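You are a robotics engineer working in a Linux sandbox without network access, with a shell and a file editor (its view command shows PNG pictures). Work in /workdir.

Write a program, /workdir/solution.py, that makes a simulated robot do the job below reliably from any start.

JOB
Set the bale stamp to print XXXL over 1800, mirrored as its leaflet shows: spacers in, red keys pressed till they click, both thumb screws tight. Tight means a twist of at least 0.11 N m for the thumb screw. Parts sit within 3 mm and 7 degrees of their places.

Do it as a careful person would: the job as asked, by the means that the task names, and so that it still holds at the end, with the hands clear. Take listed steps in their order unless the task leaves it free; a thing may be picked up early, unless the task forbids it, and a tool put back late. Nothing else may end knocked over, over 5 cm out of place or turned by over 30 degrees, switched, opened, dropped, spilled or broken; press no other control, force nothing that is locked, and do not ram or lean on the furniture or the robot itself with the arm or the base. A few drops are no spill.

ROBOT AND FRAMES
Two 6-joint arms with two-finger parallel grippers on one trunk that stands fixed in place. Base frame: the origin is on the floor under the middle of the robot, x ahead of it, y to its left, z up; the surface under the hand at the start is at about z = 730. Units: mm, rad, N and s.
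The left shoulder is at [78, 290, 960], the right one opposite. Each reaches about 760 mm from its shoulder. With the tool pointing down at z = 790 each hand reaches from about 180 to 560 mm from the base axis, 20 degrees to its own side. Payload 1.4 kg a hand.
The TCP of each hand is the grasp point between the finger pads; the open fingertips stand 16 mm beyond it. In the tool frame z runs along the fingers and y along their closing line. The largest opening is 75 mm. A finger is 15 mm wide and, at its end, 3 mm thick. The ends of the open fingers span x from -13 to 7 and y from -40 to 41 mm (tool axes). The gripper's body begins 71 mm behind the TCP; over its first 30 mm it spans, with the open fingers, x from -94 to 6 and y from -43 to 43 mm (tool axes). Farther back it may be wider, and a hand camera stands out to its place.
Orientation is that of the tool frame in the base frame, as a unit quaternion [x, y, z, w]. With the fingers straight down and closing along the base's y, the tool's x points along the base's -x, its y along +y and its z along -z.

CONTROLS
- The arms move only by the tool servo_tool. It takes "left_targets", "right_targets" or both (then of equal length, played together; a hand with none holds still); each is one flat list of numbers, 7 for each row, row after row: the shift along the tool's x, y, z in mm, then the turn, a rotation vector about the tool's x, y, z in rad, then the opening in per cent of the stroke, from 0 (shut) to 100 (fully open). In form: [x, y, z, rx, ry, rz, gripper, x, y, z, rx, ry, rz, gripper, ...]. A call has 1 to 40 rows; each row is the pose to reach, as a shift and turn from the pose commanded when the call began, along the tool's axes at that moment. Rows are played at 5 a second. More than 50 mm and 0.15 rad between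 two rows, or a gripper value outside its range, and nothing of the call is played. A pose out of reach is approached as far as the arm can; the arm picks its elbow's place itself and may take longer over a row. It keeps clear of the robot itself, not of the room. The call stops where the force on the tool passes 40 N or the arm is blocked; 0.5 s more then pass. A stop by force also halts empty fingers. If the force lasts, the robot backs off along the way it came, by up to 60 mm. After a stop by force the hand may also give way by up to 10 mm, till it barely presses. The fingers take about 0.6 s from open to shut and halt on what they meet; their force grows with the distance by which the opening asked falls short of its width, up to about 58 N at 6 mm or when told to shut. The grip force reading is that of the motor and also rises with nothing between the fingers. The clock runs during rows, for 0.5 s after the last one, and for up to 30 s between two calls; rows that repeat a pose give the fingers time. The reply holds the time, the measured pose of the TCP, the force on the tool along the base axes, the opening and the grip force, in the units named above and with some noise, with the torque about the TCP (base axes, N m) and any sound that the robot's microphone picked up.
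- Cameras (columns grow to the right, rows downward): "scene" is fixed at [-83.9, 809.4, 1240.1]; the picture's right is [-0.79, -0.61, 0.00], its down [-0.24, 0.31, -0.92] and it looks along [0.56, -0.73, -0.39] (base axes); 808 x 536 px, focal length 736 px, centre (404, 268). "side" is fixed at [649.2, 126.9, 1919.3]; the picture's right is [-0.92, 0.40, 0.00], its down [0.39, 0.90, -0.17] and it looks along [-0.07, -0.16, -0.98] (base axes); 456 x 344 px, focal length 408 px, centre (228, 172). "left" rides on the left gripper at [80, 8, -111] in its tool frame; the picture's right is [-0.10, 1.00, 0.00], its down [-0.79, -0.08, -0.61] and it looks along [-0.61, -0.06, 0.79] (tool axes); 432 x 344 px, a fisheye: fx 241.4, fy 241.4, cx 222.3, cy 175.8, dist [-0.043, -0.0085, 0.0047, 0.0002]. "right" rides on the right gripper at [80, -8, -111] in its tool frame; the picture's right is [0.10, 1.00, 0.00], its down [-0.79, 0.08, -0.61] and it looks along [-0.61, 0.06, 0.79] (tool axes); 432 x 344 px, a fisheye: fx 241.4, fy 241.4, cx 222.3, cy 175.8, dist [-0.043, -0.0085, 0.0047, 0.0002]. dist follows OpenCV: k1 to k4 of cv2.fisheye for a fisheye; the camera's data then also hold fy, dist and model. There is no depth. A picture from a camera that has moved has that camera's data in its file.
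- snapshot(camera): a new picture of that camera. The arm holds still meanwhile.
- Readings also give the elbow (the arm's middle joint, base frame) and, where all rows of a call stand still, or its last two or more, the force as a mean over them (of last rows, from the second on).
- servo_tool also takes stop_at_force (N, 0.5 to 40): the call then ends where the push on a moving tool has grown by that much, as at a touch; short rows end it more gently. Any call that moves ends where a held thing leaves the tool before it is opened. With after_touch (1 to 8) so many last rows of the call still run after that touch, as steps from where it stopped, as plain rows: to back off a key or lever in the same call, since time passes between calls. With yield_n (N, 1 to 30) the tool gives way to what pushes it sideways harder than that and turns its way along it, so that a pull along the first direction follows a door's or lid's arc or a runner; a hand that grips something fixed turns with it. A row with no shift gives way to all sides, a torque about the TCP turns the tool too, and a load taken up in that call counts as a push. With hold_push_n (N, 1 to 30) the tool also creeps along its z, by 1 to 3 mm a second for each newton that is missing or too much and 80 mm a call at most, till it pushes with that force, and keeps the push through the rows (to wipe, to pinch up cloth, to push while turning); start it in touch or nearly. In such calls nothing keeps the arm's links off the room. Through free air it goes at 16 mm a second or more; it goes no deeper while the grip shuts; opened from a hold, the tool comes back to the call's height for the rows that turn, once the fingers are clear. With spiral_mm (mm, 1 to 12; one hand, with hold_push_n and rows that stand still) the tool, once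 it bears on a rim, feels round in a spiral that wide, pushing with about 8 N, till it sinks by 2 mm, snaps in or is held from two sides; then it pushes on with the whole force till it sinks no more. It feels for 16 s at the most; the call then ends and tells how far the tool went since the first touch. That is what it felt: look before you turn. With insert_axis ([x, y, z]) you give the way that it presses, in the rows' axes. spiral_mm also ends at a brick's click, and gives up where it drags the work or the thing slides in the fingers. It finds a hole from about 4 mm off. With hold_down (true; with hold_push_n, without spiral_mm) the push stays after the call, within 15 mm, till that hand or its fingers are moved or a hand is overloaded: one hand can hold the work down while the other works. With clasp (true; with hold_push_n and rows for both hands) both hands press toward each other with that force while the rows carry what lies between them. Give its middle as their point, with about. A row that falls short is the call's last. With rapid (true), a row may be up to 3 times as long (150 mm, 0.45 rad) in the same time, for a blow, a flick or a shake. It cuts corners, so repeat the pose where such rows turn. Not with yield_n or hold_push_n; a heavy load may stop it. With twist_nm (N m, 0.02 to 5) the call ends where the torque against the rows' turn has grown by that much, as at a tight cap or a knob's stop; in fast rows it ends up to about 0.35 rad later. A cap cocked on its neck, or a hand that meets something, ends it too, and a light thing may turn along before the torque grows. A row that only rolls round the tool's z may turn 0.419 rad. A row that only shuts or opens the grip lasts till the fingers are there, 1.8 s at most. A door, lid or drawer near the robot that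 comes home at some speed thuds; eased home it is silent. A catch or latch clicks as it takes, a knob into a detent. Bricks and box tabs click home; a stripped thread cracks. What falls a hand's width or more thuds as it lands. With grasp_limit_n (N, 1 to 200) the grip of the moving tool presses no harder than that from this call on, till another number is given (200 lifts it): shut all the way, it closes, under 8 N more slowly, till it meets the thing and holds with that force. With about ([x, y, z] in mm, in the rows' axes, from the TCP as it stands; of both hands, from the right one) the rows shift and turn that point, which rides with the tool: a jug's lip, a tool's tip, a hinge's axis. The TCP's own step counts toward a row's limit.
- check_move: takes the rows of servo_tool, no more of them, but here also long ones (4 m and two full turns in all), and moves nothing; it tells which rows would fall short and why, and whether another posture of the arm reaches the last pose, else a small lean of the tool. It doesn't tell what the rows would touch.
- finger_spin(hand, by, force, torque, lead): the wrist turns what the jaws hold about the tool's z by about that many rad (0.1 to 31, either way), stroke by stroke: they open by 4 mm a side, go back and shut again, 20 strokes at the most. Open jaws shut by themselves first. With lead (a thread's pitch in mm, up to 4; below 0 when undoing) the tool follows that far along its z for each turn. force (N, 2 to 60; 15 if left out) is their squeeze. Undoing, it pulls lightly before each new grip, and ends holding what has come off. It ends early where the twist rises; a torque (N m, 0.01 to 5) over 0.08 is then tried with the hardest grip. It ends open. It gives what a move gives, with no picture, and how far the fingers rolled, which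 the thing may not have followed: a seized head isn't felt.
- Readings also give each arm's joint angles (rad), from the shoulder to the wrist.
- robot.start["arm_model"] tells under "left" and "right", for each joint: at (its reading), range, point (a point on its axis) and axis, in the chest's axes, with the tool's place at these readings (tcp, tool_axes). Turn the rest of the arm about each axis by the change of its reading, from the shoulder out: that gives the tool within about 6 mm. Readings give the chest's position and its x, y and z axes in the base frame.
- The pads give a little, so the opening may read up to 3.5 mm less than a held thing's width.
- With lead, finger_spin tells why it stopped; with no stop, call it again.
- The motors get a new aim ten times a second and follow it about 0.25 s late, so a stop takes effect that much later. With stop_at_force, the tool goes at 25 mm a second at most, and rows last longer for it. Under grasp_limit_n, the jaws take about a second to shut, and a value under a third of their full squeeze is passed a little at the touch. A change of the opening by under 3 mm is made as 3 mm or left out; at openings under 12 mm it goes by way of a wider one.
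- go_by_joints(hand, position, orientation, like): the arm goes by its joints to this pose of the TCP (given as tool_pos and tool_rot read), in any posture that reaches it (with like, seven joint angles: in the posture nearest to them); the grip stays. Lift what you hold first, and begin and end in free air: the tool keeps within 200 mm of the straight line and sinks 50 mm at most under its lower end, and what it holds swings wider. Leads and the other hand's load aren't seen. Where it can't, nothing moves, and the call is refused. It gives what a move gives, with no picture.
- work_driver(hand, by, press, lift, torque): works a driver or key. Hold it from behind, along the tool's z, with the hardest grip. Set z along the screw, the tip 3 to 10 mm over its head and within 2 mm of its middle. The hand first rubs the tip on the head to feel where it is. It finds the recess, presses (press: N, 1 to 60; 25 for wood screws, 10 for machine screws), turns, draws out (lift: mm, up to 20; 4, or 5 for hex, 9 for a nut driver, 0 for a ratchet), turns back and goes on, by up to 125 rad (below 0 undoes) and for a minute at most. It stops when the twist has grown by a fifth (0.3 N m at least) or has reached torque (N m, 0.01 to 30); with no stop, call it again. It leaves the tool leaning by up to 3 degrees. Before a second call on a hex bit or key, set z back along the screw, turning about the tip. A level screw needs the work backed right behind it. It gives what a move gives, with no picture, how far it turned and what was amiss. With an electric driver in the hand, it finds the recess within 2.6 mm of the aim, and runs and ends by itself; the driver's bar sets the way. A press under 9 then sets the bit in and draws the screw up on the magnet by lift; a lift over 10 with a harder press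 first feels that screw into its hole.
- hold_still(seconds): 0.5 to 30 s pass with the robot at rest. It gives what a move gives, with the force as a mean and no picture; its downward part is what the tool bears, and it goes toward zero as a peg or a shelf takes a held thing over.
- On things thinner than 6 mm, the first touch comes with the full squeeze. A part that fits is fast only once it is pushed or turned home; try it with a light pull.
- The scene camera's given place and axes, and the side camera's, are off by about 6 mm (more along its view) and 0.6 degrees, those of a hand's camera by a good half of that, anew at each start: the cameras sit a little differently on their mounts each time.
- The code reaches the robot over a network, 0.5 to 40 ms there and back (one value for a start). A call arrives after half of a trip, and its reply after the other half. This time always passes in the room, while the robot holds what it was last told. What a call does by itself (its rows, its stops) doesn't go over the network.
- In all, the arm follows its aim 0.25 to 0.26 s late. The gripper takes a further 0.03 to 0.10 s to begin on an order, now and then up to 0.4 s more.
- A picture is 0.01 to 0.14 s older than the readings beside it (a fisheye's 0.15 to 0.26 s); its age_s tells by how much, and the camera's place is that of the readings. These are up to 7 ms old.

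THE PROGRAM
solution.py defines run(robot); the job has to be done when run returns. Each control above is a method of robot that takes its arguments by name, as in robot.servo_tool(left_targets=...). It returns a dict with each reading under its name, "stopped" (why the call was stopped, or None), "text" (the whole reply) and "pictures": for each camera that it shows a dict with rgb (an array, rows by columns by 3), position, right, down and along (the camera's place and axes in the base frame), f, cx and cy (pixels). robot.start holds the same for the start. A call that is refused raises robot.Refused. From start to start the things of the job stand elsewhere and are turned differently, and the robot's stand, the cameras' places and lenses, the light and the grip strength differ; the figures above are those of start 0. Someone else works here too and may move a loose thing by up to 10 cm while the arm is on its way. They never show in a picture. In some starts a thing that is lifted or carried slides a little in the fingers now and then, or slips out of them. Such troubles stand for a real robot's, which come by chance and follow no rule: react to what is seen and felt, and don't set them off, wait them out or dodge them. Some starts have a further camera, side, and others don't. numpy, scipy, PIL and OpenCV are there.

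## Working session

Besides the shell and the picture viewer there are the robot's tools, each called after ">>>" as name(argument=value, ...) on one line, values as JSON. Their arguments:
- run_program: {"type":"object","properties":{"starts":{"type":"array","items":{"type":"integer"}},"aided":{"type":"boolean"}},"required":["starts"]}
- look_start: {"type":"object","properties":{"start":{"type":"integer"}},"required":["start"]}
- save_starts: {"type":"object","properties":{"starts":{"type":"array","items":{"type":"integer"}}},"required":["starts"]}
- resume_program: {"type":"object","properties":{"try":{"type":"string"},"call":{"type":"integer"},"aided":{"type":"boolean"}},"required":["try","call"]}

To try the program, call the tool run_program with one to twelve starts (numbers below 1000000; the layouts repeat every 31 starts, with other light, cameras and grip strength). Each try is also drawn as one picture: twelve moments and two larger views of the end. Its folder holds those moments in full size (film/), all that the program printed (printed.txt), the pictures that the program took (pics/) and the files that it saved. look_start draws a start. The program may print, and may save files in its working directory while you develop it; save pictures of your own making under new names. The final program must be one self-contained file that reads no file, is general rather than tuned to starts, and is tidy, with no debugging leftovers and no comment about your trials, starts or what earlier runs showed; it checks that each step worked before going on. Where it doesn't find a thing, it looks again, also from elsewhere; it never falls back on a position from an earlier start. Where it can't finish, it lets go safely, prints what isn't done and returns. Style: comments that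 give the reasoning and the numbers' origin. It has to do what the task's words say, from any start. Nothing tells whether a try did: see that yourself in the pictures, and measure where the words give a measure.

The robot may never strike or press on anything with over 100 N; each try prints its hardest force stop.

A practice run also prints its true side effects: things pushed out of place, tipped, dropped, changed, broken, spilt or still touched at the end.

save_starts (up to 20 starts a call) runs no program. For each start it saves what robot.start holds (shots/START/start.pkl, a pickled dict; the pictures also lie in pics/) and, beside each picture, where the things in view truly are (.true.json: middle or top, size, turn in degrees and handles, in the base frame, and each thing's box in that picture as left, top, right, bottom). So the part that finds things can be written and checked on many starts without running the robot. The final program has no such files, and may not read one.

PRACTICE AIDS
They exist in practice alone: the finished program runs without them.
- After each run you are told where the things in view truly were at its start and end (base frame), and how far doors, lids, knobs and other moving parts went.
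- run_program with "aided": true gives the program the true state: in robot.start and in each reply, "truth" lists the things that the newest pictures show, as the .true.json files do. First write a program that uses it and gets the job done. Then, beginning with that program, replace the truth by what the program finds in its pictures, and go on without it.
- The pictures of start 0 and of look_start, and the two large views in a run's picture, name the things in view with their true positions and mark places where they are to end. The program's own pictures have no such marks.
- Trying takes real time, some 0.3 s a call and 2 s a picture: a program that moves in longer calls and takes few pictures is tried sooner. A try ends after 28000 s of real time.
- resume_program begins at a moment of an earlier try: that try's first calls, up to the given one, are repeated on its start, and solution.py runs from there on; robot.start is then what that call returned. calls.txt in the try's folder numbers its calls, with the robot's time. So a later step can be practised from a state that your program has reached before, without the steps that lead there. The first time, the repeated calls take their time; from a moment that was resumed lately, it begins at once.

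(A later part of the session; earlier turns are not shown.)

View /workdir/v/a.png

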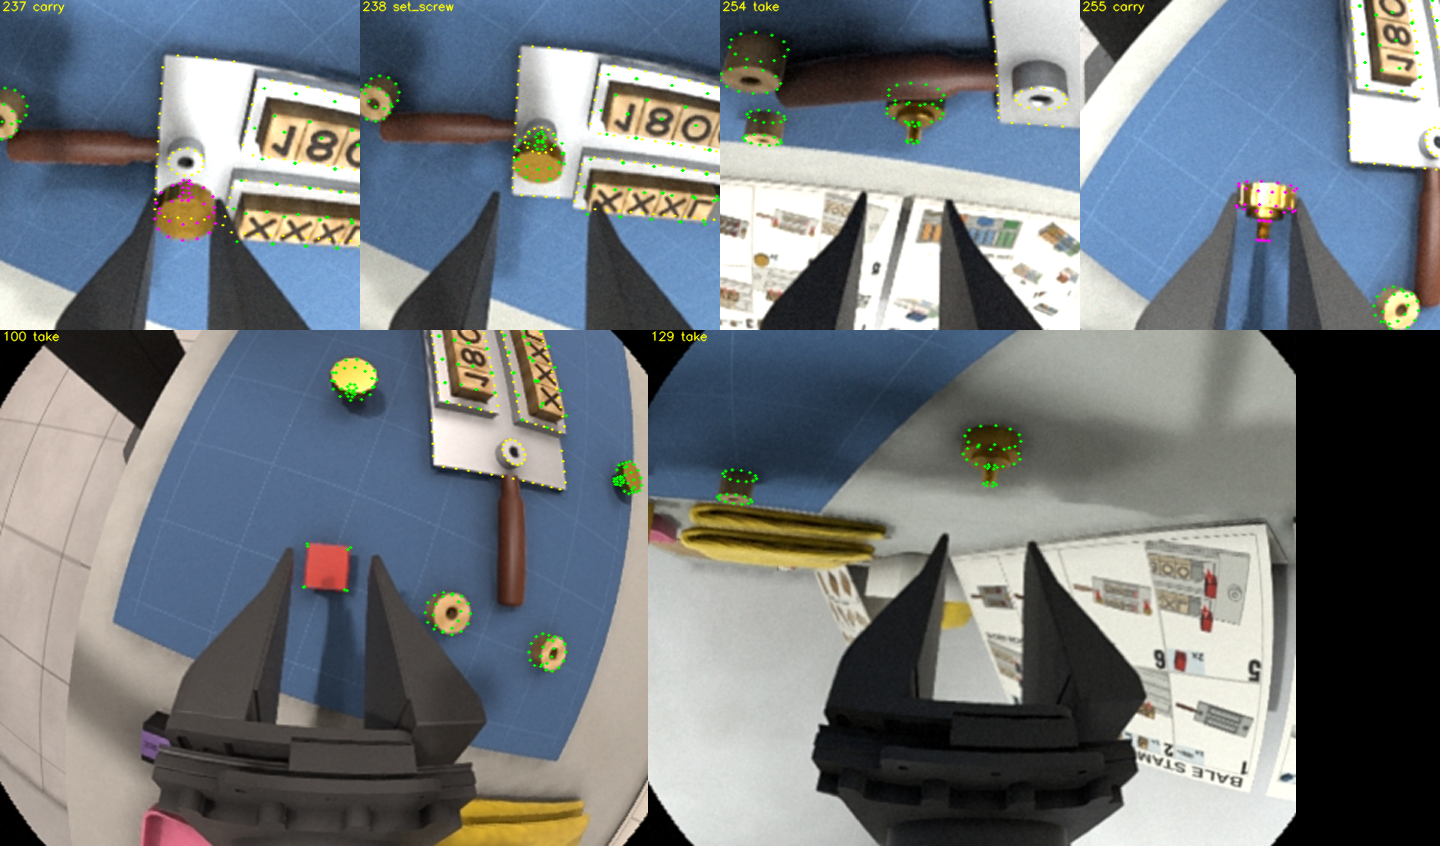

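```bash
cd /workdir; wc -l src/*.py; cat mk.sh; cat src/k_job.py
```

```text
   182 src/a_geom.py
   207 src/b_view.py
    71 src/c_hand.py
   148 src/d_bench.py
   349 src/e_parts.py
   215 src/f_arm.py
    67 src/g_room.py
   314 src/h_bench.py
   213 src/i_plan.py
    82 src/j_drag.py
   404 src/k_job.py
    22 src/x2.py
    17 src/x3.py
    18 src/x4.py
    18 src/x5.py
    11 src/x6.py
    13 src/x7.py
    84 src/x_base.py
    93 src/x_dev.py
     1 src/y.py
  2529 total
#!/bin/bash
# builds solution.py from the library and an experiment
cd /workdir; cat src/[a-w]_*.py "$@" > solution.py
# ======================================================================================
# The job
# ======================================================================================

def seats():
    """Each part's kind and pose in the holder, in the leaflet's order: the upper row's types,
    the lower row's, the spacers, the keys and the screws."""
    blocks = []
    for row, y in zip(ROWS, ROW_Y):
        x = CHANNEL_HALF[0]
        for kind in row:
            width, _, height = SHAPES[kind].size
            if kind == "key":
                x = width - CHANNEL_HALF[0]
            blocks.append(Slot(kind, pose([x - width / 2, y, PLATE_TOP + height / 2])))
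            x -= width
    blocks.sort(key=lambda slot: {"spacer": 1, "key": 2}.get(slot.kind, 0))
    return blocks + [Slot("screw", pose([x, 0, SCREW_ENTERED])) for x in BOSS_X]


SEATS = seats()
BEFORE = [None, 0, 1, 2, None, 4, 5, 6, 3, 7, 8, 9]  # the seat of each block's neighbour toward the handle
LOCKED_BY = {10: range(0, 4), 11: range(4, 8)}  # the seats of the types that each key locks in
SLACK = 2.0  # a closed-up row ends this far short of its key
PAD_GIVE = 1.1  # the opening reads this much less than a held block's width
HOVER = 40.0  # from this high over a grip, the camera sees the part between the fingers


class Job(Bench):
    def __init__(self, robot):
        super().__init__(robot)
        self.drags_left = 3
        self.misfits = collections.Counter()

    def slot(self, seat):
        return Slot(SEATS[seat].kind, self.holder @ SEATS[seat].T)

    def seated(self, seat):
        return next((part for part in self.parts if part.seat == seat), None)

    def loose(self):
        return [part for part in self.parts if part.seat is None and part.kind not in BYSTANDERS]

    def undone(self):
        """The seats that are empty, or whose screw is not tight yet."""
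        return [seat for seat, (kind, _) in enumerate(SEATS)
                if not self.seated(seat) or (kind == "screw" and not self.seated(seat).fast)]

    def step(self):
        """Does the next thing that the state of the bench calls for."""
        if self.stale:
            self.recover()
            return self.survey()
        for part in self.loose():
            if self.on_holder(part.place) and self.put_aside(part, holder_boxes(self.holder)):
                return None
        if self.drags_left:
            return self.bring_holder()
        seat = self.undone()[0]
        return self.tighten(self.seated(seat)) if self.seated(seat) else self.fill(seat)

    # ---- Choosing what to move ----

    def fill(self, seat):
        """Makes one transfer toward filling the seat."""
        slot = self.slot(seat)
        parts = [part for part in self.loose() if part.kind == slot.kind]
        if not parts and slot.kind in TYPE_WIDTH:
            parts = [part for part in self.loose() if part.kind in ("wide", "narrow")]
        if not parts:
            raise Trouble(f"no loose {slot.kind} was found")
        plans = []
        for part in parts:
            heights = self.obstacles(part)
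            transfer = plan_transfer(self.arms, part, slot, heights, heights if part.doubtful else None)
            plans += [(transfer, part)] if transfer else []
        if plans:
            transfer, part = min(plans, key=lambda plan: plan[0].cost)
            if transfer.final and seat in LOCKED_BY:
                self.proofread(LOCKED_BY[seat])
            return self.transfer(transfer, part, seat, inv(slot.T) @ transfer.goal)
        for other in sorted(self.loose(), key=lambda other: norm(other.place - parts[0].place))[1:4]:
            if norm(other.place - parts[0].place) < 90 and self.put_aside(other, [(parts[0].T, (120, 120, 120))]):
                return None
        raise Trouble(f"the {slot.kind} cannot be gripped where it lies")

    def put_aside(self, part, boxes, holder=None):
        """Moves a part out of the boxes, if it can be gripped, to where it is handy for later."""
        keep_off = HeightMap()
        for box in boxes:
            keep_off.add(*box)
        seat = next((seat for seat in SEATS if seat.kind == part.kind), SEATS[0])
        slot = Slot(seat.kind, (self.holder if holder is None else holder) @ seat.T)
        transfer = plan_transfer(self.arms, part, slot, self.obstacles(part), keep_off)
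        if transfer:
            self.transfer(transfer, part)
        return transfer is not None

    def bring_holder(self):
        fixed = [part for part in self.parts if part.kind in BYSTANDERS]
        way, in_the_way = plan_drag(self.arms, self.holder, fixed, self.loose())
        say("drag", gap(way[0], way[-1]), [p.kind for p in in_the_way])  # DEV
        if len(way) == 1:
            self.drags_left = 0
        elif not in_the_way:
            self.drag(way)
        elif not any(self.put_aside(part, [box for T in way for box in holder_boxes(T)[:2]], way[-1])
                     for part in in_the_way):
            raise Trouble("the holder's way cannot be cleared")

    # ---- Handling ----

    def drag(self, way):
        """Slides the holder over the board through the poses of the way."""
        _, arm, tool, opening, width = drag_grip(self.arms, way, self.obstacles(holder=False))
        self.drags_left -= 1
        if arm is None:
            raise Trouble("the holder cannot be gripped")
        self.go(arm, raised(self.holder @ tool, HOVER), opening=opening)
        self.check_holder(self.look(arm))
        if abs(self.close_on(arm, self.holder @ tool) - width) > 3:
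            raise Trouble("the fingers did not close on the holder")
        tool = inv(self.holder) @ arm.tool
        way = [self.holder, *way[1:]]
        arm.glide([nudged(A, gap(A, B) * k / 5) @ tool for A, B in zip(way, way[1:]) for k in range(1, 6)])
        rep(arm, "dragged")  # DEV
        arm.glide([arm.tool] * 2)  # takes the strain off, so that the hand does not spring on
        self.put_holder(slid(self.holder, gap(self.holder, arm.tool @ inv(tool))[[0, 1, 5]]))
        self.let_go(arm, opening)
        self.check_holder(self.look(arm, 6))
        if norm(gap(self.holder, way[-1]) * [1, 1, 1, 0, 0, 100]) < 15:
            self.drags_left = 0

    def check_holder(self, view):
        if view.holder_share < 0.4:
            self.locate(view, 10)
        if view.holder_share < 0.4:
            raise Trouble("the holder is not where it was")
        return view

    def close_on(self, arm, tool):
        """Comes down to the tool pose and shuts the fingers. Returns the width that they hold."""
        if self.stale:
            raise Trouble("a part has been moved")
        if arm.land(tool, 28, free=False)[2] > 4.5 or not arm.exact:
            raise Trouble("the fingers came down on something")
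        arm.grip(0, 5)
        rep(arm, "shut")  # DEV
        return arm.width + PAD_GIVE

    def let_go(self, arm, opening):
        """Opens the fingers and rises to where the camera sees what they have left."""
        arm.relax()
        arm.part = None
        arm.grip(opening, 4)
        self.go(arm, raised(arm.tool, HOVER))

    def transfer(self, transfer, part, seat=None, turn=None):
        """Carries out a transfer; a final one ends in the seat, with that turn about its z."""
        arm = transfer.grip.arm
        say("transfer", part.kind, part.place, part.T[:3, 2], arm.hand, "%.2f" % transfer.cost, transfer.final, "tilt %.0f" % (-np.arcsin(transfer.grip.tool[2, 0]) / DEG), transfer.goal[:3, 3], transfer.goal[:3, 2])  # DEV
        if not self.take(part, transfer.grip):
            self.unload(arm)
        elif not transfer.final:
            self.put_down(arm, transfer.goal)
        elif part.kind == "screw":
            self.set_screw(arm, SEATS[seat].T @ turn, seat)
        else:
            self.set_block(arm, SEATS[seat].T @ turn, seat)

    def take(self, part, grip):
        """Looks at the part from just above the grip, and grips it where it then is. Returns
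        whether it is held as planned."""
        arm, planned = grip.arm, inv(grip.tool) @ part.T
        self.go(arm, raised(grip.tool, HOVER), opening=grip.opening)
        T, score = part.refitted([self.look(arm)], self.boxes(part))
        say("refit", gap(part.T, T), "%.2f" % score)  # DEV
        if score < GLIMPSED:
            raise Trouble(f"the {part.kind} is not where it was")
        part.T = pose(T[:3, 3], part.T[:3, :3]) if part.shape.round and abs(T[2, 2]) > 0.95 else T
        width = self.close_on(arm, part.T @ inv(planned))
        held = between_pads(part, inv(arm.tool) @ part.T, width)
        if held is None:
            raise Trouble(f"the fingers did not close on the {part.kind} as it was seen")
        arm.part, arm.held = part, held
        return norm(gap(planned, held)[3:]) < 8 * DEG

    def carry(self, arm, T):
        """Takes the held part to the pose T in free air. Returns a view, by which it also finds
        how the part has slid between the pads; that shows only across the line of sight."""
        self.go(arm, T @ inv(arm.held))
        view = self.look(arm)
        across = unit(np.cross(arm.held[:3, 3] - arm.mount()[:3, 3], [0, 1, 0]))
        slides = np.arange(-7, 7.1, 0.25)
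        poses = np.array([shifted(arm.held, slide * across) for slide in slides])
        scores = rating([view], arm.part.shape, arm.tool @ poses, []) - 0.012 * np.abs(slides)
        say("in hand [%.2f %.2f %.2f]" % (slides[scores.argmax()], scores[28], scores.max()))  # DEV
        arm.held = poses[scores.argmax()]
        return view

    def put_down(self, arm, goal):
        part = arm.part
        self.carry(arm, raised(goal, 30))
        arm.land(raised(goal, 0.7) @ inv(arm.held), 25, free=False)
        rep(arm, "down")  # DEV
        part.T = settled(part.shape, arm.tool @ arm.held)
        self.let_go(arm, arm.width + 14)
        view = self.look(arm)
        T, part.score = part.refitted([view], self.boxes(part))
        say("put", gap(part.T, T), "%.2f" % part.score)  # DEV
        part.T = T
        if part.score < GLIMPSED:
            raise Trouble(f"the {part.kind} did not come to rest as it was put down")
        self.study(part, [view])

    def unload(self, arm):
        """Puts the held part down on a free spot nearby, as level as the hand can tilt it."""
        spots, costs = parking_costs([arm], self.obstacles(), HeightMap())
        slants = np.arccos(np.abs((PINCHINGS[0] @ arm.held)[:, 2, :3]).max(1).clip(0, 1))
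        cost = costs[0] + norm(spots - arm.tool[:3, 3], axis=1)[:, None, None] / 1000 + 3 * slants
        s, h, t = np.unravel_index(cost.argmin(), cost.shape)
        self.put_down(arm, resting(arm.part.shape, (PINCHINGS[h, t] @ arm.held)[:3, :3], spots[s], 0))

    def set_block(self, arm, goal, seat):
        """Lowers the block short of its neighbour and slides it up to that, which also presses
        any gap in the row shut. A key has no such room in the channel, so it slides up while
        it is still over the wall; then it is pressed home in the same grip."""
        part, depth = arm.part, WALL_TOP - PLATE_TOP
        is_key = part.kind == "key"
        short = 0 if BEFORE[seat] is None else min(overhang(part.kind, inv(arm.held)), 5)
        short, back, level = (-SLACK, -12, depth + 4) if is_key else (short, -7 + short / 5, 2)

        def at(x, z):
            return self.holder @ shifted(goal, [x - short, 0, z]) @ inv(arm.held)

        def off():
            return gap(goal, inv(self.holder) @ arm.tool @ arm.held)[:3] + [short, 0, 0]

        arm.sounds = ""
        for _ in range(3):
            self.check_holder(self.carry(arm, at(back, 29) @ arm.held))
            arm.land(at(back, level), 27 - level, free=False)
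            rep(arm, "in %s" % off())  # DEV
            if off()[2] > level + 4.5:
                continue
            # Sideways the hand gives 3 mm a newton, so it is aimed beyond its place until the
            # readings, which lead it by the gears' play, are 1.5 mm past it.
            beyond = 3
            arm.glide([at(x, level) for x in np.linspace(back, beyond, 6)[1:]])
            while off()[0] < 1.5 and beyond < (12 if is_key else 6):
                beyond += 3
                arm.glide([at(beyond - 1.5, level), at(beyond, level)])
            rep(arm, "slid %s %d %.1f" % (off(), beyond, short))  # DEV
            beyond = beyond if is_key else 1.5
            arm.glide([at(beyond, z) for z in np.arange(level - 1, -1.1, -2)])
            rep(arm, "down %s" % off())  # DEV
            if off()[2] < depth / 2 and (not is_key or self.press_home(arm, goal)):
                break
        else:
            self.misfits[seat] += 1
            if self.misfits[seat] % 2 == 0 and BEFORE[seat] is not None:
                self.forget(self.seated(BEFORE[seat]))  # it is set anew, even if it looks right
            raise Trouble(f"the {part.kind} did not go home")
        part.T, part.seat, part.fast = self.holder @ goal, seat, is_key
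        self.let_go(arm, 32)
        self.check_block(part, [self.check_holder(self.look(arm))])

    def check_block(self, part, views):
        if not (part.fast or self.stands(part, views) or self.stands(part, self.close_up(part.place, UP))):
            self.forget(part)
            raise Trouble(f"the {part.kind} does not stand in its channel")

    def stands(self, part, views):
        """Whether the views show a block upright in its seat, or up to 8 mm short of it."""
        boxes = self.boxes(part)
        if part.kind in TYPE_WIDTH:
            faces = [self.slot(part.seat).T @ pose([x, 0, 12]) for x in (0, -5)]
            best = max(read_face(views, face, boxes)[0][part.kind, 0] for face in faces)
            say("stands", part.kind, "%.2f" % best)  # DEV
            return best > 0.6
        upright, *toppled = (rating(views, part.shape, np.array([
            resting(part.shape, self.holder[:3, :3] @ ry(-pitch * DEG), part.place + x * self.holder[:3, 0], PLATE_TOP + z)
            for x in np.arange(-16 if pitch else -8, 3, 0.5) for z in (0, 1.5)]), boxes).max()
            for pitch in (0, 45, 60, 75, 90))
        say("stands", part.kind, "%.2f %.2f" % (upright, max(toppled)))  # DEV
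        return upright > max(max(toppled) - 0.09, 0.25)

    def proofread(self, seats):
        """Reads the types in those seats once more, from right above."""
        types = [self.seated(seat) for seat in seats]
        views = self.close_up(np.mean([part.place for part in types], 0), UP)
        for part in types:
            self.check_block(part, views)

    def press_home(self, arm, goal):
        """Draws the held key back against the channel's end, as it latches only there, and
        presses it down. Each 3 mm of aim add about 4 N; the click comes at 12 to 20 N."""
        def at(x, z):
            return self.holder @ shifted(goal, [x, 0, z]) @ inv(arm.held)

        arm.glide([at(x, 0) for x in (2, 0, -1.5, -3)])
        for depth in range(3, 40, 3):
            if "snap" in arm.sounds or not arm.exact or arm.reply[f"{arm.hand}_contact_force"][2] > 30:
                break
            arm.play([arm.joints_for(at(-3, rest - depth)) + arm.lead for rest in (2, 1, 0, 0)])
        rep(arm, "press %d" % depth)  # DEV
        arm.relax()
        return "snap" in arm.sounds

    def set_screw(self, arm, goal, seat):
        """Dabs the screw's tip on the boss until it sinks into the hole, by 3.3 mm to where the
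        thread begins. The head hides the tip, which is in doubt mostly along the pads."""
        screw = arm.part
        for dabs in ([(0, 0), (0, 0), (1.5, 0), (-1.5, 0), (0, 1.5), (0, -1.5)],
                     [(0, 0), (3, 0), (-3, 0), (1.5, 1.5), (-1.5, -1.5), (1.5, -1.5), (-1.5, 1.5), (0, 3), (0, -3)]):
            self.check_holder(self.carry(arm, raised(self.holder @ goal, 18)))
            tool = self.holder @ goal @ inv(arm.held)
            for ahead, aside in dabs:
                tried = shifted(tool, ahead * np.cross(tool[:3, 1], UP) + aside * tool[:3, 1] - 1.5 * UP)
                off = arm.land(tried, free=False)
                rep(arm, "screw in %s" % off)  # DEV
                if off[2] < 3:
                    screw.T, screw.seat = self.holder @ goal, seat
                    self.let_go(arm, 38)
                    score = screw.refitted([self.look(arm)], self.boxes(screw), TUMBLING / 3)[1]
                    say("screw stands %.2f" % score)  # DEV
                    if score < GLIMPSED:
                        self.forget(screw)
                        raise Trouble("a screw did not stay in its hole")
                    return
        raise Trouble("a screw did not go into its hole")

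    def tighten(self, screw):
        """Turns the screw in, stroke by stroke, until two strokes in a row show it tight."""
        def at(heading):
            return tool_pose(screw.place + HEAD_GRIP * UP, heading)

        tools, heights = np.array([at(heading) for heading in HEADINGS]), self.obstacles(screw)
        runs = [longest_run((arm.ease(tools) > 0.03) & (arm.ease(raised(tools, 30)) > 0)
                            & (heights.headroom(raised(tools, -6), hand_points(arm.hand, 38, 2)) > 0))
                for arm in self.arms]
        (first, count), arm = max(zip(runs, self.arms), key=lambda pair: pair[0][1])
        sweep = min((count - 1) // 2 * 2, 12) * HEADINGS[1]
        start = (first + (count - 1) / 2) * HEADINGS[1] + sweep / 2
        say("tighten", arm.hand, start / DEG, sweep / DEG)  # DEV
        if sweep <= 0:
            raise Trouble("a screw is out of reach")
        self.go(arm, raised(at(start), 16), opening=38)
        turned, stops = 0.0, 0
        while turned < 9 * 2 * np.pi:
            self.check_holder(self.look(arm))
            arm.land(at(start), free=False)
            arm.grip(0, 4)
            if not 21 < arm.width < 25.5:
                raise Trouble("the fingers did not close on the screw's head")
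            near_home = screw.place[2] < SCREW_HOME + 1.2
            angles = np.linspace(0, sweep, int(sweep / (0.06 if near_home else 0.13)) + 2)[1:]
            free = arm.glide([raised(at(start - a), -a / (2 * np.pi)) for a in angles], twist_nm=0.25)
            stroke = sweep / 2 + wrapped(start - sweep / 2 - yaw_of(arm.tool) - np.pi)
            rep(arm, "stroke %.0f %s" % (stroke / DEG, (1e3 * (arm.q - arm.goal)).round()))  # DEV
            turned += stroke
            stops = 0 if free else 1 + stops * (stroke < 40 * DEG)
            screw.T[2, 3] = max(screw.place[2] - stroke / (2 * np.pi), SCREW_HOME)
            if stops > 1:
                say("tight after %.2f" % (turned / 2 / np.pi))  # DEV
                screw.fast = True
                self.let_go(arm, 38)
                self.check_holder(self.look(arm, 5))
                return
            arm.relax()
            arm.grip(38, 3)
            if free:
                back = [arm.joints_for(raised(at(start - a), 22)) for a in np.linspace(sweep, 0, int(sweep / 0.13) + 2)]
                arm.land(raised(at(start), 14), 8, way=back)
            else:
                self.go(arm, raised(at(start), 16))
        raise Trouble("a screw did not get tight")

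    def recover(self):
        """After a trouble: frees the hand, putting down what it holds."""
        arm = self.working
        if arm and arm.part:
            self.unload(arm)
        elif arm and arm.opening == 0 and arm.width > 3:
            self.let_go(arm, arm.width + 10)


def run(robot):
    job, troubles = Job(robot), 0
    for _ in range(150):
        if not job.undone() or troubles > 6:
            break
        try:
            job.step()
        except Trouble as trouble:
            say("TROUBLE", trouble)  # DEV
            troubles += 1
            job.stale = True
    with contextlib.suppress(Trouble):
        job.recover()
    for arm in job.arms:
        job.park(arm)
    say("undone", job.undone())  # DEV
```

```bash
cd /workdir; cat src/a_geom.py src/b_view.py src/c_hand.py
```

```text
import collections
import contextlib
import functools
import itertools

import cv2
import numpy as np
from scipy.sparse import csgraph, csr_matrix
from scipy.spatial.transform import Rotation

# ======================================================================================
# Geometry. A pose is a 4 x 4 matrix; lengths are in mm and angles in rad.
# ======================================================================================

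DEG = np.pi / 180
UP = np.array([0.0, 0.0, 1.0])
inv = np.linalg.inv
norm = np.linalg.norm


def rx(a):
    c, s = np.cos(a), np.sin(a)
    return np.array([[1, 0, 0], [0, c, -s], [0, s, c]])


def ry(a):
    c, s = np.cos(a), np.sin(a)
    return np.array([[c, 0, s], [0, 1, 0], [-s, 0, c]])


def rz(a):
    c, s = np.cos(a), np.sin(a)
    return np.array([[c, -s, 0], [s, c, 0], [0, 0, 1]])


def from_rotvec(v):
    return cv2.Rodrigues(np.asarray(v, float))[0]


def to_rotvec(R):
    return Rotation.from_matrix(R[:3, :3]).as_rotvec()


def pose(position=(0, 0, 0), R=None):
    T = np.eye(4)
    T[:3, 3] = position
    if R is not None:
        T[:3, :3] = R
    return T


def apply(T, points):
    return np.asarray(points, float) @ T[:3, :3].T + T[:3, 3]


def shifted(T, by):
    return pose(T[:3, 3] + by, T[:3, :3])


def raised(poses, by):
    return pose(by * UP) @ poses


def nudged(T, x):
    """T shifted by x[:3] and turned about its own origin by x[3:6], in the outer axes."""
    return pose(T[:3, 3] + x[:3], from_rotvec(x[3:6]) @ T[:3, :3])


def slid(T, x):
    """T moved over a level surface: shifted by x[:2] and turned about the vertical by x[2]."""
    return pose(T[:3, 3] + [x[0], x[1], 0], rz(x[2]) @ T[:3, :3])


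def gap(A, B):
    """The six numbers x for which nudged(A, x) is B."""
    return np.r_[B[:3, 3] - A[:3, 3], to_rotvec(B[:3, :3] @ A[:3, :3].T)]


def yaw_of(T):
    return np.arctan2(T[1, 0], T[0, 0])


def wrapped(angle, period=2 * np.pi):
    return (angle + period / 2) % period - period / 2


def unit(v):
    return v / (norm(v, axis=-1, keepdims=True) + 1e-12)


CORNERS = np.array(list(itertools.product((-0.5, 0.5), repeat=3)))


def ray_box(origin, rays, T, size):
    """How many ray lengths from the origin each ray enters the box; infinity for a miss."""
    o = apply(inv(T), origin)
    d = rays @ T[:3, :3] + 1e-12
    a, b = (-0.5 * np.asarray(size) - o) / d, (0.5 * np.asarray(size) - o) / d
    near, far = np.minimum(a, b).max(-1), np.maximum(a, b).min(-1)
    return np.where((near < far) & (near > 0), near, np.inf)


def box_distance(points, T, size):
    """Signed distance of points from a box (negative inside it)."""
    d = np.abs((points - T[:3, 3]) @ T[:3, :3]) - 0.5 * np.asarray(size)
    return norm(np.maximum(d, 0), axis=-1) + np.minimum(d.max(-1), 0)


def slopes(function, x):
    value = function(x)
    return np.stack([function(x + d) - value for d in np.eye(len(x)) * 1e-3], -1) / 1e-3


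def solve(residual, x, steps=4, robust=1.5):
    """Gauss-Newton from x on, where residuals and x alike count in standard deviations.

    Cauchy weights keep residuals well over robust from pulling. Returns x and the
    information (inverse covariance) that the residuals alone give on it.
    """
    for _ in range(steps):
        r, J = residual(x), slopes(residual, x)
        weighted = J.T / (1 + (r / robust) ** 2)
        information = weighted @ J
        x = x - np.linalg.solve(information + np.eye(len(x)), weighted @ r + x)
    return x, information


# ======================================================================================
# Arm kinematics. The lengths and ranges are those of robot.start["arm_model"], which has
# a dummy third joint; the six real joints have a closed-form inverse.
# ======================================================================================

SIDE = {"left": -1, "right": 1}
ARM_ROOT = {"left": np.array([60.0, 300.0, 960.0]), "right": np.array([60.0, -300.0, 960.0])}
SHOULDER_OUT, UPPER_ARM, WRIST_LINK = 20.0, 264.0, 74.0
FOREARM = np.array([-60.0, 0.0, 245.0])
WRIST_TO_TCP = np.array([44.0, 0.0, 166.3])
JOINT_LOW = np.array([-2.583, -1.536, 0.035, -1.536, 0.035, -2.059])
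JOINT_HIGH = np.array([3.019, 2.059, 3.054, 1.536, 3.107, 2.059])
ELBOW_STRAIGHT = np.arctan2(-FOREARM[0], FOREARM[2])


def forward(hand, q):
    """The TCP's pose in the base frame."""
    s = SIDE[hand]
    R = rz(s * q[0])
    p = ARM_ROOT[hand] + R[:, 0] * SHOULDER_OUT
    R = R @ ry(q[1])
    p = p + R[:, 2] * UPPER_ARM
    R = R @ ry(q[2])
    p = p + R @ FOREARM
    R = R @ ry(q[3])
    p = p + R[:, 2] * WRIST_LINK
    R = R @ rx(s * (q[4] - np.pi / 2)) @ rz(s * q[5])
    return pose(p + R @ WRIST_TO_TCP, R)


def inverse(hand, T):
    """Joint angles (elbow up, limits unchecked) for poses (..., 4, 4) in the base frame.

    Beyond the arm's length the elbow comes out straight.
    """
    s, R = SIDE[hand], T[..., :3, :3]
    x, y, z = np.moveaxis(T[..., :3, 3] - R @ WRIST_TO_TCP - ARM_ROOT[hand], -1, 0)
    swing = np.arctan2(y, x)
    # The tool's axes as seen from the plane that the arm bends in.
    cos, sin = np.cos(swing)[..., None], np.sin(swing)[..., None]
    outward, across = cos * R[..., 0, :] + sin * R[..., 1, :], cos * R[..., 1, :] - sin * R[..., 0, :]
    pitch = np.arctan2(outward[..., 2], R[..., 2, 2]) % (2 * np.pi)
    lean = -np.arcsin(np.clip(across[..., 2], -1, 1))
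    roll = np.arctan2(across[..., 0], across[..., 1])
    out = np.hypot(x, y) - SHOULDER_OUT - WRIST_LINK * np.sin(pitch)
    up = z - WRIST_LINK * np.cos(pitch)
    fore = norm(FOREARM)
    cosine = np.clip((out**2 + up**2 - UPPER_ARM**2 - fore**2) / (2 * UPPER_ARM * fore), -1, 1)
    bend = np.arccos(cosine)
    shoulder = np.arctan2(out, up) - np.arctan2(fore * np.sin(bend), UPPER_ARM + fore * cosine)
    elbow = bend + ELBOW_STRAIGHT
    return np.stack([s * swing, shoulder, elbow, pitch - shoulder - elbow,
                     np.pi / 2 + s * lean, s * roll], -1)


# ======================================================================================
# Pictures
# ======================================================================================

BOARD_COLOUR = np.array([66.0, 94.0, 126.0], np.float32)  # the board's blue in neutral light


def blurred(image, sigma):
    return cv2.GaussianBlur(image, (0, 0), sigma)


def ramp(value, none, full):
    """0 up to none, 1 from full on, and linear between them."""
    return np.clip((value - none) / (full - none), 0, 1)


def materials(rgb):
    """How much (0 to 1) each pixel looks like each material.

    The logs of red over green and of green over blue hardly change with shading. They are
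    about (0.14, 0.33) for wood, (0.22, 0.95) for brass, (0.88, 0.11) for the red keys,
    (-0.06, -0.02) for slate, (-0.04, 0.05) for the table and (-0.32, -0.27) for the board.
    """
    r, g, b = np.moveaxis(np.log(rgb + 8), -1, 0)
    u, v, grey = r - g, g - b, rgb.mean(2)
    neutral = ramp(u, -0.24, -0.14) * ramp(u, 0.1, 0.02) * ramp(v, 0.2, 0.1)
    # Slate differs from the table by being a little bluer, or much darker than all around it.
    around = cv2.morphologyEx(grey, cv2.MORPH_CLOSE, np.ones((41, 41), np.uint8))
    slate = np.maximum(ramp(blurred(v, 1.0), 0.04, 0.0), ramp(grey / (around + 1), 0.7, 0.45))
    return {"wood": ramp(u, -0.04, 0.08) * ramp(u, 0.45, 0.3) * ramp(v, 0.0, 0.14) * ramp(v, 0.7, 0.55),
            "brass": ramp(v, 0.35, 0.7) * ramp(u, 0.6, 0.45),
            "red": ramp(u, 0.25, 0.6),
            "slate": neutral * slate,
            "bare": ramp(u, 0.06, 0.02) * ramp(v, 0.2, 0.12) * ramp(v - u, -0.25, -0.15)
            * np.maximum(ramp(grey, 40, 60), ramp(u, -0.14, -0.24))}


def grown(mask, pixels):
    """The mask dilated by so many pixels, or eroded for a negative number."""
    disc = cv2.getStructuringElement(cv2.MORPH_ELLIPSE, (2 * abs(pixels) + 1,) * 2)
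    return (cv2.dilate if pixels > 0 else cv2.erode)(mask.astype(np.uint8), disc) > 0


def sample(image, pixels, order=cv2.INTER_LINEAR):
    """The image's values at an array (..., 2) of pixel places; 0 outside it."""
    shape = pixels.shape[:-1] + image.shape[2:]
    flat = pixels.reshape(-1, 2).astype(np.float32)
    count = len(flat)
    # cv2.remap takes maps of under 32767 a side, so the places are folded into rows.
    folded = np.vstack([flat, np.zeros((256 - count % 256, 2), np.float32)]).reshape(-1, 256, 2)
    values = cv2.remap(image.astype(np.float32, copy=False), folded, None, order)
    return values.reshape((-1,) + image.shape[2:])[:count].reshape(shape)


class View:
    """A picture, its lens, and the camera's pose C (x right, y down, z along the view)."""

    def __init__(self, picture):
        u, _, v = np.linalg.svd(np.c_[picture["right"], picture["down"], picture["along"]])
        self.C = pose(picture["position"], u @ v)
        self.focal = np.array([picture["f"], picture.get("fy", picture["f"])])
        self.centre = np.array([picture["cx"], picture["cy"]])
        self.angles = np.linspace(0, 1.5, 600)
        if picture.get("model") == "fisheye":
            self.radii = self.angles * np.polyval([*picture["dist"][::-1], 1], self.angles**2)
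        else:
            self.radii = np.tan(self.angles)
        # Every camera has its own cast and exposure. The board is the one large blue thing
        # (its blue is over 1.4 times its red), so it serves as the colour card.
        rgb = np.asarray(picture["rgb"], np.float32)
        soft = blurred(rgb, 1.0)
        self.glare = ramp(soft[..., :2].min(2), 225, 250)  # burnt out, as brass facing the light
        board = grown((soft[..., 2] > 1.28 * soft[..., 0]) & (soft[..., 2] > 45), -3)
        if board.sum() > 300:
            rgb = rgb * (BOARD_COLOUR / np.median(rgb[board], 0))
        self.rgb = blurred(rgb, 0.6)
        self.grey = self.rgb.mean(2)
        self.blueness = self.rgb[..., 2] - self.rgb[..., 0]
        self.blue = blurred(self.rgb[..., 2] - 1.5 * self.rgb[..., 0], 0.7) > 0
        self.materials = materials(self.rgb)
        # A fisheye leaves the picture's corners black.
        self.free = ~grown(grown(soft.max(2) < 9, -3), 7)
        self.free[[0, 1, -2, -1]] = self.free[:, [0, 1, -2, -1]] = False

    def project(self, points, C=None):
        C = self.C if C is None else C
        c = (points - C[:3, 3]) @ C[:3, :3]
        aside = np.hypot(c[..., 0], c[..., 1]) + 1e-9
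        radius = np.interp(np.arctan2(aside, c[..., 2]), self.angles, self.radii)
        return self.centre + self.focal * c[..., :2] * (radius / aside)[..., None]

    def rays(self, pixels):
        xy = (np.asarray(pixels, float) - self.centre) / self.focal
        radius = norm(xy, axis=-1, keepdims=True) + 1e-9
        angle = np.interp(radius, self.radii, self.angles)
        return np.concatenate([xy / radius * np.sin(angle), np.cos(angle)], -1) @ self.C[:3, :3].T

    def on_level(self, pixels, z):
        """Where the pixels' rays meet the level z."""
        rays, eye = self.rays(pixels), self.C[:3, 3]
        return eye + rays * ((z - eye[2]) / np.minimum(rays[..., 2:], -1e-3))

    def outline(self, points, C=None):
        """Mask of the convex hull of the points' pixels."""
        hull = cv2.convexHull(np.round(self.project(points, C) * 16).astype(np.int32))
        return cv2.fillConvexPoly(np.zeros(self.free.shape, np.uint8), hull, 1, shift=4) > 0

    def sees(self, points, boxes=()):
        """Which points lie in the free part of the picture with none of the boxes in front."""
        seen = sample(self.free, self.project(points), cv2.INTER_NEAREST) > 0
        eye = self.C[:3, 3]
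        for T, size in boxes:
            seen &= ray_box(eye, points - eye, T, np.asarray(size) - 0.3) > 1
        return seen


def cut(corners, piece, closed=True, trim=0.0):
    """A polyline as an array (n, 2, 3) of straight pieces about so long, less trim at corners."""
    corners = np.asarray(corners, float)
    pieces = []
    for a, b in zip(corners, np.roll(corners, -1, 0) if closed else corners[1:]):
        along = unit(b - a) * trim
        points = np.linspace(a + along, b - along, max(1, round(norm(b - a) / piece)) + 1)
        pieces.append(np.stack([points[:-1], points[1:]], 1))
    return np.vstack(pieces)


def rectangle(x0, x1, y0, y1, z):
    return [(x0, y0, z), (x1, y0, z), (x1, y1, z), (x0, y1, z)]


def circle(centre, radius, count):
    a = np.arange(count) * 2 * np.pi / count
    return np.asarray(centre, float) + radius * np.c_[np.cos(a), np.sin(a), 0 * a]


class Matches:
    """Where pieces of model edges really lie in a picture, sought across their projections.

    The image is averaged along each piece, which lifts faint lines out of the grain. kind is
    "line" (a bright line), "step" (any step) or "inside" (the image is higher on the left of
    the piece, which is the inside of an anticlockwise outline). reach is the search's range
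    in pixels, full the response that earns a match its full weight, and noise its standard
    error in pixels. A wide search keeps three candidates a piece, for consensus() to choose.
    """

    def __init__(self, view, C, pieces, image, kind, reach, full, noise, masked=True):
        self.view, self.noise, self.sought = view, noise, len(pieces)
        along = np.linspace(0.05, 0.95, 9)[None, :, None]
        pixels = view.project(pieces[:, :1] * (1 - along) + pieces[:, 1:] * along, C)
        tangent = unit(pixels[:, -1] - pixels[:, 0])
        normal = np.c_[tangent[:, 1], -tangent[:, 0]]
        offsets = np.arange(-reach - 1, reach + 1.1, 0.5)
        places = pixels[:, None] + normal[:, None, None] * offsets[None, :, None, None]
        profile = sample(image, places, cv2.INTER_CUBIC).mean(2)
        response = profile[:, 1:-1] if kind == "line" else profile[:, 2:] - profile[:, :-2]
        if kind == "step":
            response = np.abs(response) if response.ndim == 2 else norm(response, axis=2)
        before, middle, after = response[:, :-2], response[:, 1:-1], response[:, 2:]
        peaks = middle * ((middle >= before) & (middle > after))
        if masked:
            peaks = peaks * sample(view.free, places[:, 2:-2, 4])
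        column = np.argsort(-peaks, 1)[:, :3 if reach > 4 else 1]
        piece = np.indices(column.shape)[0]
        strong = peaks[piece, column] > 0.2 * full
        at = (piece[strong], column[strong])
        offset = offsets[at[1] + 2] + 0.25 * (before[at] - after[at]) / (
            before[at] - 2 * middle[at] + after[at])
        self.weight = np.minimum(1.25 * peaks[at] / full - 0.25, 1)
        self.points, self.normal = pieces.mean(1)[at[0]], normal[at[0]]
        self.found = pixels[at[0], 4] + self.normal * offset[:, None]

    def errors(self, C):
        """Pixel errors with the camera at C in the frame that the pieces were given in."""
        return ((self.view.project(self.points, C) - self.found) * self.normal).sum(1)

    def residual(self, C):
        return self.errors(C) * self.weight / self.noise

    def support(self, C, within=0.7):
        """The summed weight of the matches that agree with C."""
        return self.weight[np.abs(self.errors(C)) < within].sum()


def consensus(errors, weight, count, tolerance, tries=150):
    """The x (count numbers, each 0 +- 1) that brings the most weight within the tolerance.

    Each try draws matches one after the other, each among those that its earlier ones still
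    allow, and takes them in by a Kalman step; the try that most matches agree with wins.
    """
    rng = np.random.default_rng(0)
    start = errors(np.zeros(count))
    J = slopes(errors, np.zeros(count))
    x, P = np.zeros((tries, count)), np.tile(np.eye(count), (tries, 1, 1))
    spread = np.tile((J**2).sum(1) + (tolerance / 2) ** 2, (tries, 1))
    each = np.arange(tries)
    for _ in range(2 * count if len(start) else 0):
        error = start + x @ J.T
        k = np.argmax(2 * np.log(weight) - error**2 / (2 * spread) + rng.gumbel(size=error.shape), 1)
        gain = (P @ J[k][..., None])[..., 0] / np.sqrt(spread[each, k])[:, None]
        x -= gain * (error[each, k] / np.sqrt(spread[each, k]))[:, None]
        P -= gain[:, :, None] * gain[:, None]
        spread -= (gain @ J.T) ** 2
    agreed = np.exp(-0.5 * ((start + x @ J.T) / tolerance) ** 2) @ weight
    return x[np.argmax(agreed - 0.25 * (x**2).sum(1))]


# ======================================================================================
# The gripper as its own camera sees it. Figures are in the tool frame; the finger's profile
# was triangulated from hand pictures at several openings.
# ======================================================================================

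STROKE = 75.0
MOUNT = {hand: pose([80.5, -7.9 * s, -110.4],
                    rz(-(90 + 5.62 * s) * DEG) @ rx(37.72 * DEG) @ rz(np.pi))
         for hand, s in SIDE.items()}
MOUNT_SIGMA = np.array([3, 2, 5, 0.005, 0.005, 0.005])
TIP_Z = 16.5
# The edges that bound a finger in the picture; y counts from half the opening outward.
FINGER_FRONT = np.array([(6.8, 3.1, 14), (6.8, 4.2, 8), (6.8, 7.35, -10), (6.8, 15.5, -30),
                         (6.8, 20.5, -42)])
FINGER_BACK = np.array([(-3.7, -0.1, 15), (-15.2, 0.3, 5), (-39.7, 1.5, -25), (-54.6, 2.1, -42)])
FINGER_END = np.array([(6.3, 0.7, 16.7), (6.3, 1.6, 16.7)])
# Its cross sections: z, the back edge's x and the outer face's y.
FINGER = np.array([(TIP_Z, -5, 2.6), (5, -14, 4.6), (-10, -26, 7.3), (-25, -38, 13.4),
                   (-42, -55, 20.5), (-55, -94, 25)])


def finger_section(row, opening, side):
    z, back, outer = row
    return np.array([(x, side * (opening / 2 + y), z) for x in (6.8, back) for y in (0, outer)])


def gripper_mask(view, mount, opening):
    """The pixels that the hand's own fingers and body cover."""
    mask = view.outline(CORNERS * [101, 124, 60] + [-43.5, 0, -88], mount)
    for side in (-1, 1):
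        sections = [finger_section(row, opening, side) for row in FINGER]
        sections.append(sections[-1] - 12 * UP)
        for pair in zip(sections, sections[1:]):
            mask |= view.outline(np.vstack(pair), mount)
    return mask


def match_fingers(hand, views):
    """Finds the fingers' edges in the views, which tells how the camera sits on its mount."""
    edges = np.vstack([cut(FINGER_FRONT, 4, False), cut(FINGER_BACK, 6, False),
                       cut(FINGER_END, 0.3, False)])
    x = np.zeros(6)
    for reach in (10, 4, 3, 1.5):
        found = [Matches(view, nudged(MOUNT[hand], x * MOUNT_SIGMA),
                         (edges + [0, view.opening / 2, 0]) * [1, side, 1], view.rgb, "step",
                         reach, 15, max(0.3, reach / 5), masked=False)
                 for view in views for side in (-1, 1)]
        x, information = solve(lambda x: np.concatenate(
            [m.residual(nudged(MOUNT[hand], x * MOUNT_SIGMA)) for m in found]), x)
    # The profile's own errors are the same in every view, so all count as half of one.
    return x, np.linalg.cholesky(information / (2 * len(views)) + 1e-6 * np.eye(6)).T


def hand_points(hand, opening, spare):
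    """Points all over the hand, for keeping it off things: spare mm clear of the fingertips
    and more farther up, where an error of angle adds to that."""
    points = []
    for z in (TIP_Z, 12, 6, 0, -8, -16, -25, -34, -42, -48, -55, -66):
        back, outer = (np.interp(-z, -FINGER[:, 0], FINGER[:, k]) for k in (1, 2))
        clear = spare + 0.02 * (TIP_Z - z)
        xs = np.linspace(back - clear, 6.8 + clear, 2 + int(-back / 14))
        ys = np.linspace(0, outer + clear, 2 + int(outer / 14))
        points += [(x, side * (opening / 2 + y), z) for x in xs for y in ys for side in (-1, 1)]
    palm = level_points(np.linspace(-98, 10, 7), np.linspace(-45, 45, 7), -66).reshape(-1, 3)
    camera = MOUNT[hand][:3, 3]
    boom = np.linspace((-10, 0, -98), camera + 12 * UP, 8)
    housing = [apply(MOUNT[hand], np.array(c) * 14) for c in itertools.product((-1, 0, 1), repeat=3)]
    motors = [circle((-WRIST_TO_TCP[0], 0, z), r, 8) for z, r in ((-120, 40), (-166, 70))]
    return np.vstack([points, palm, boom, housing, *motors])
```

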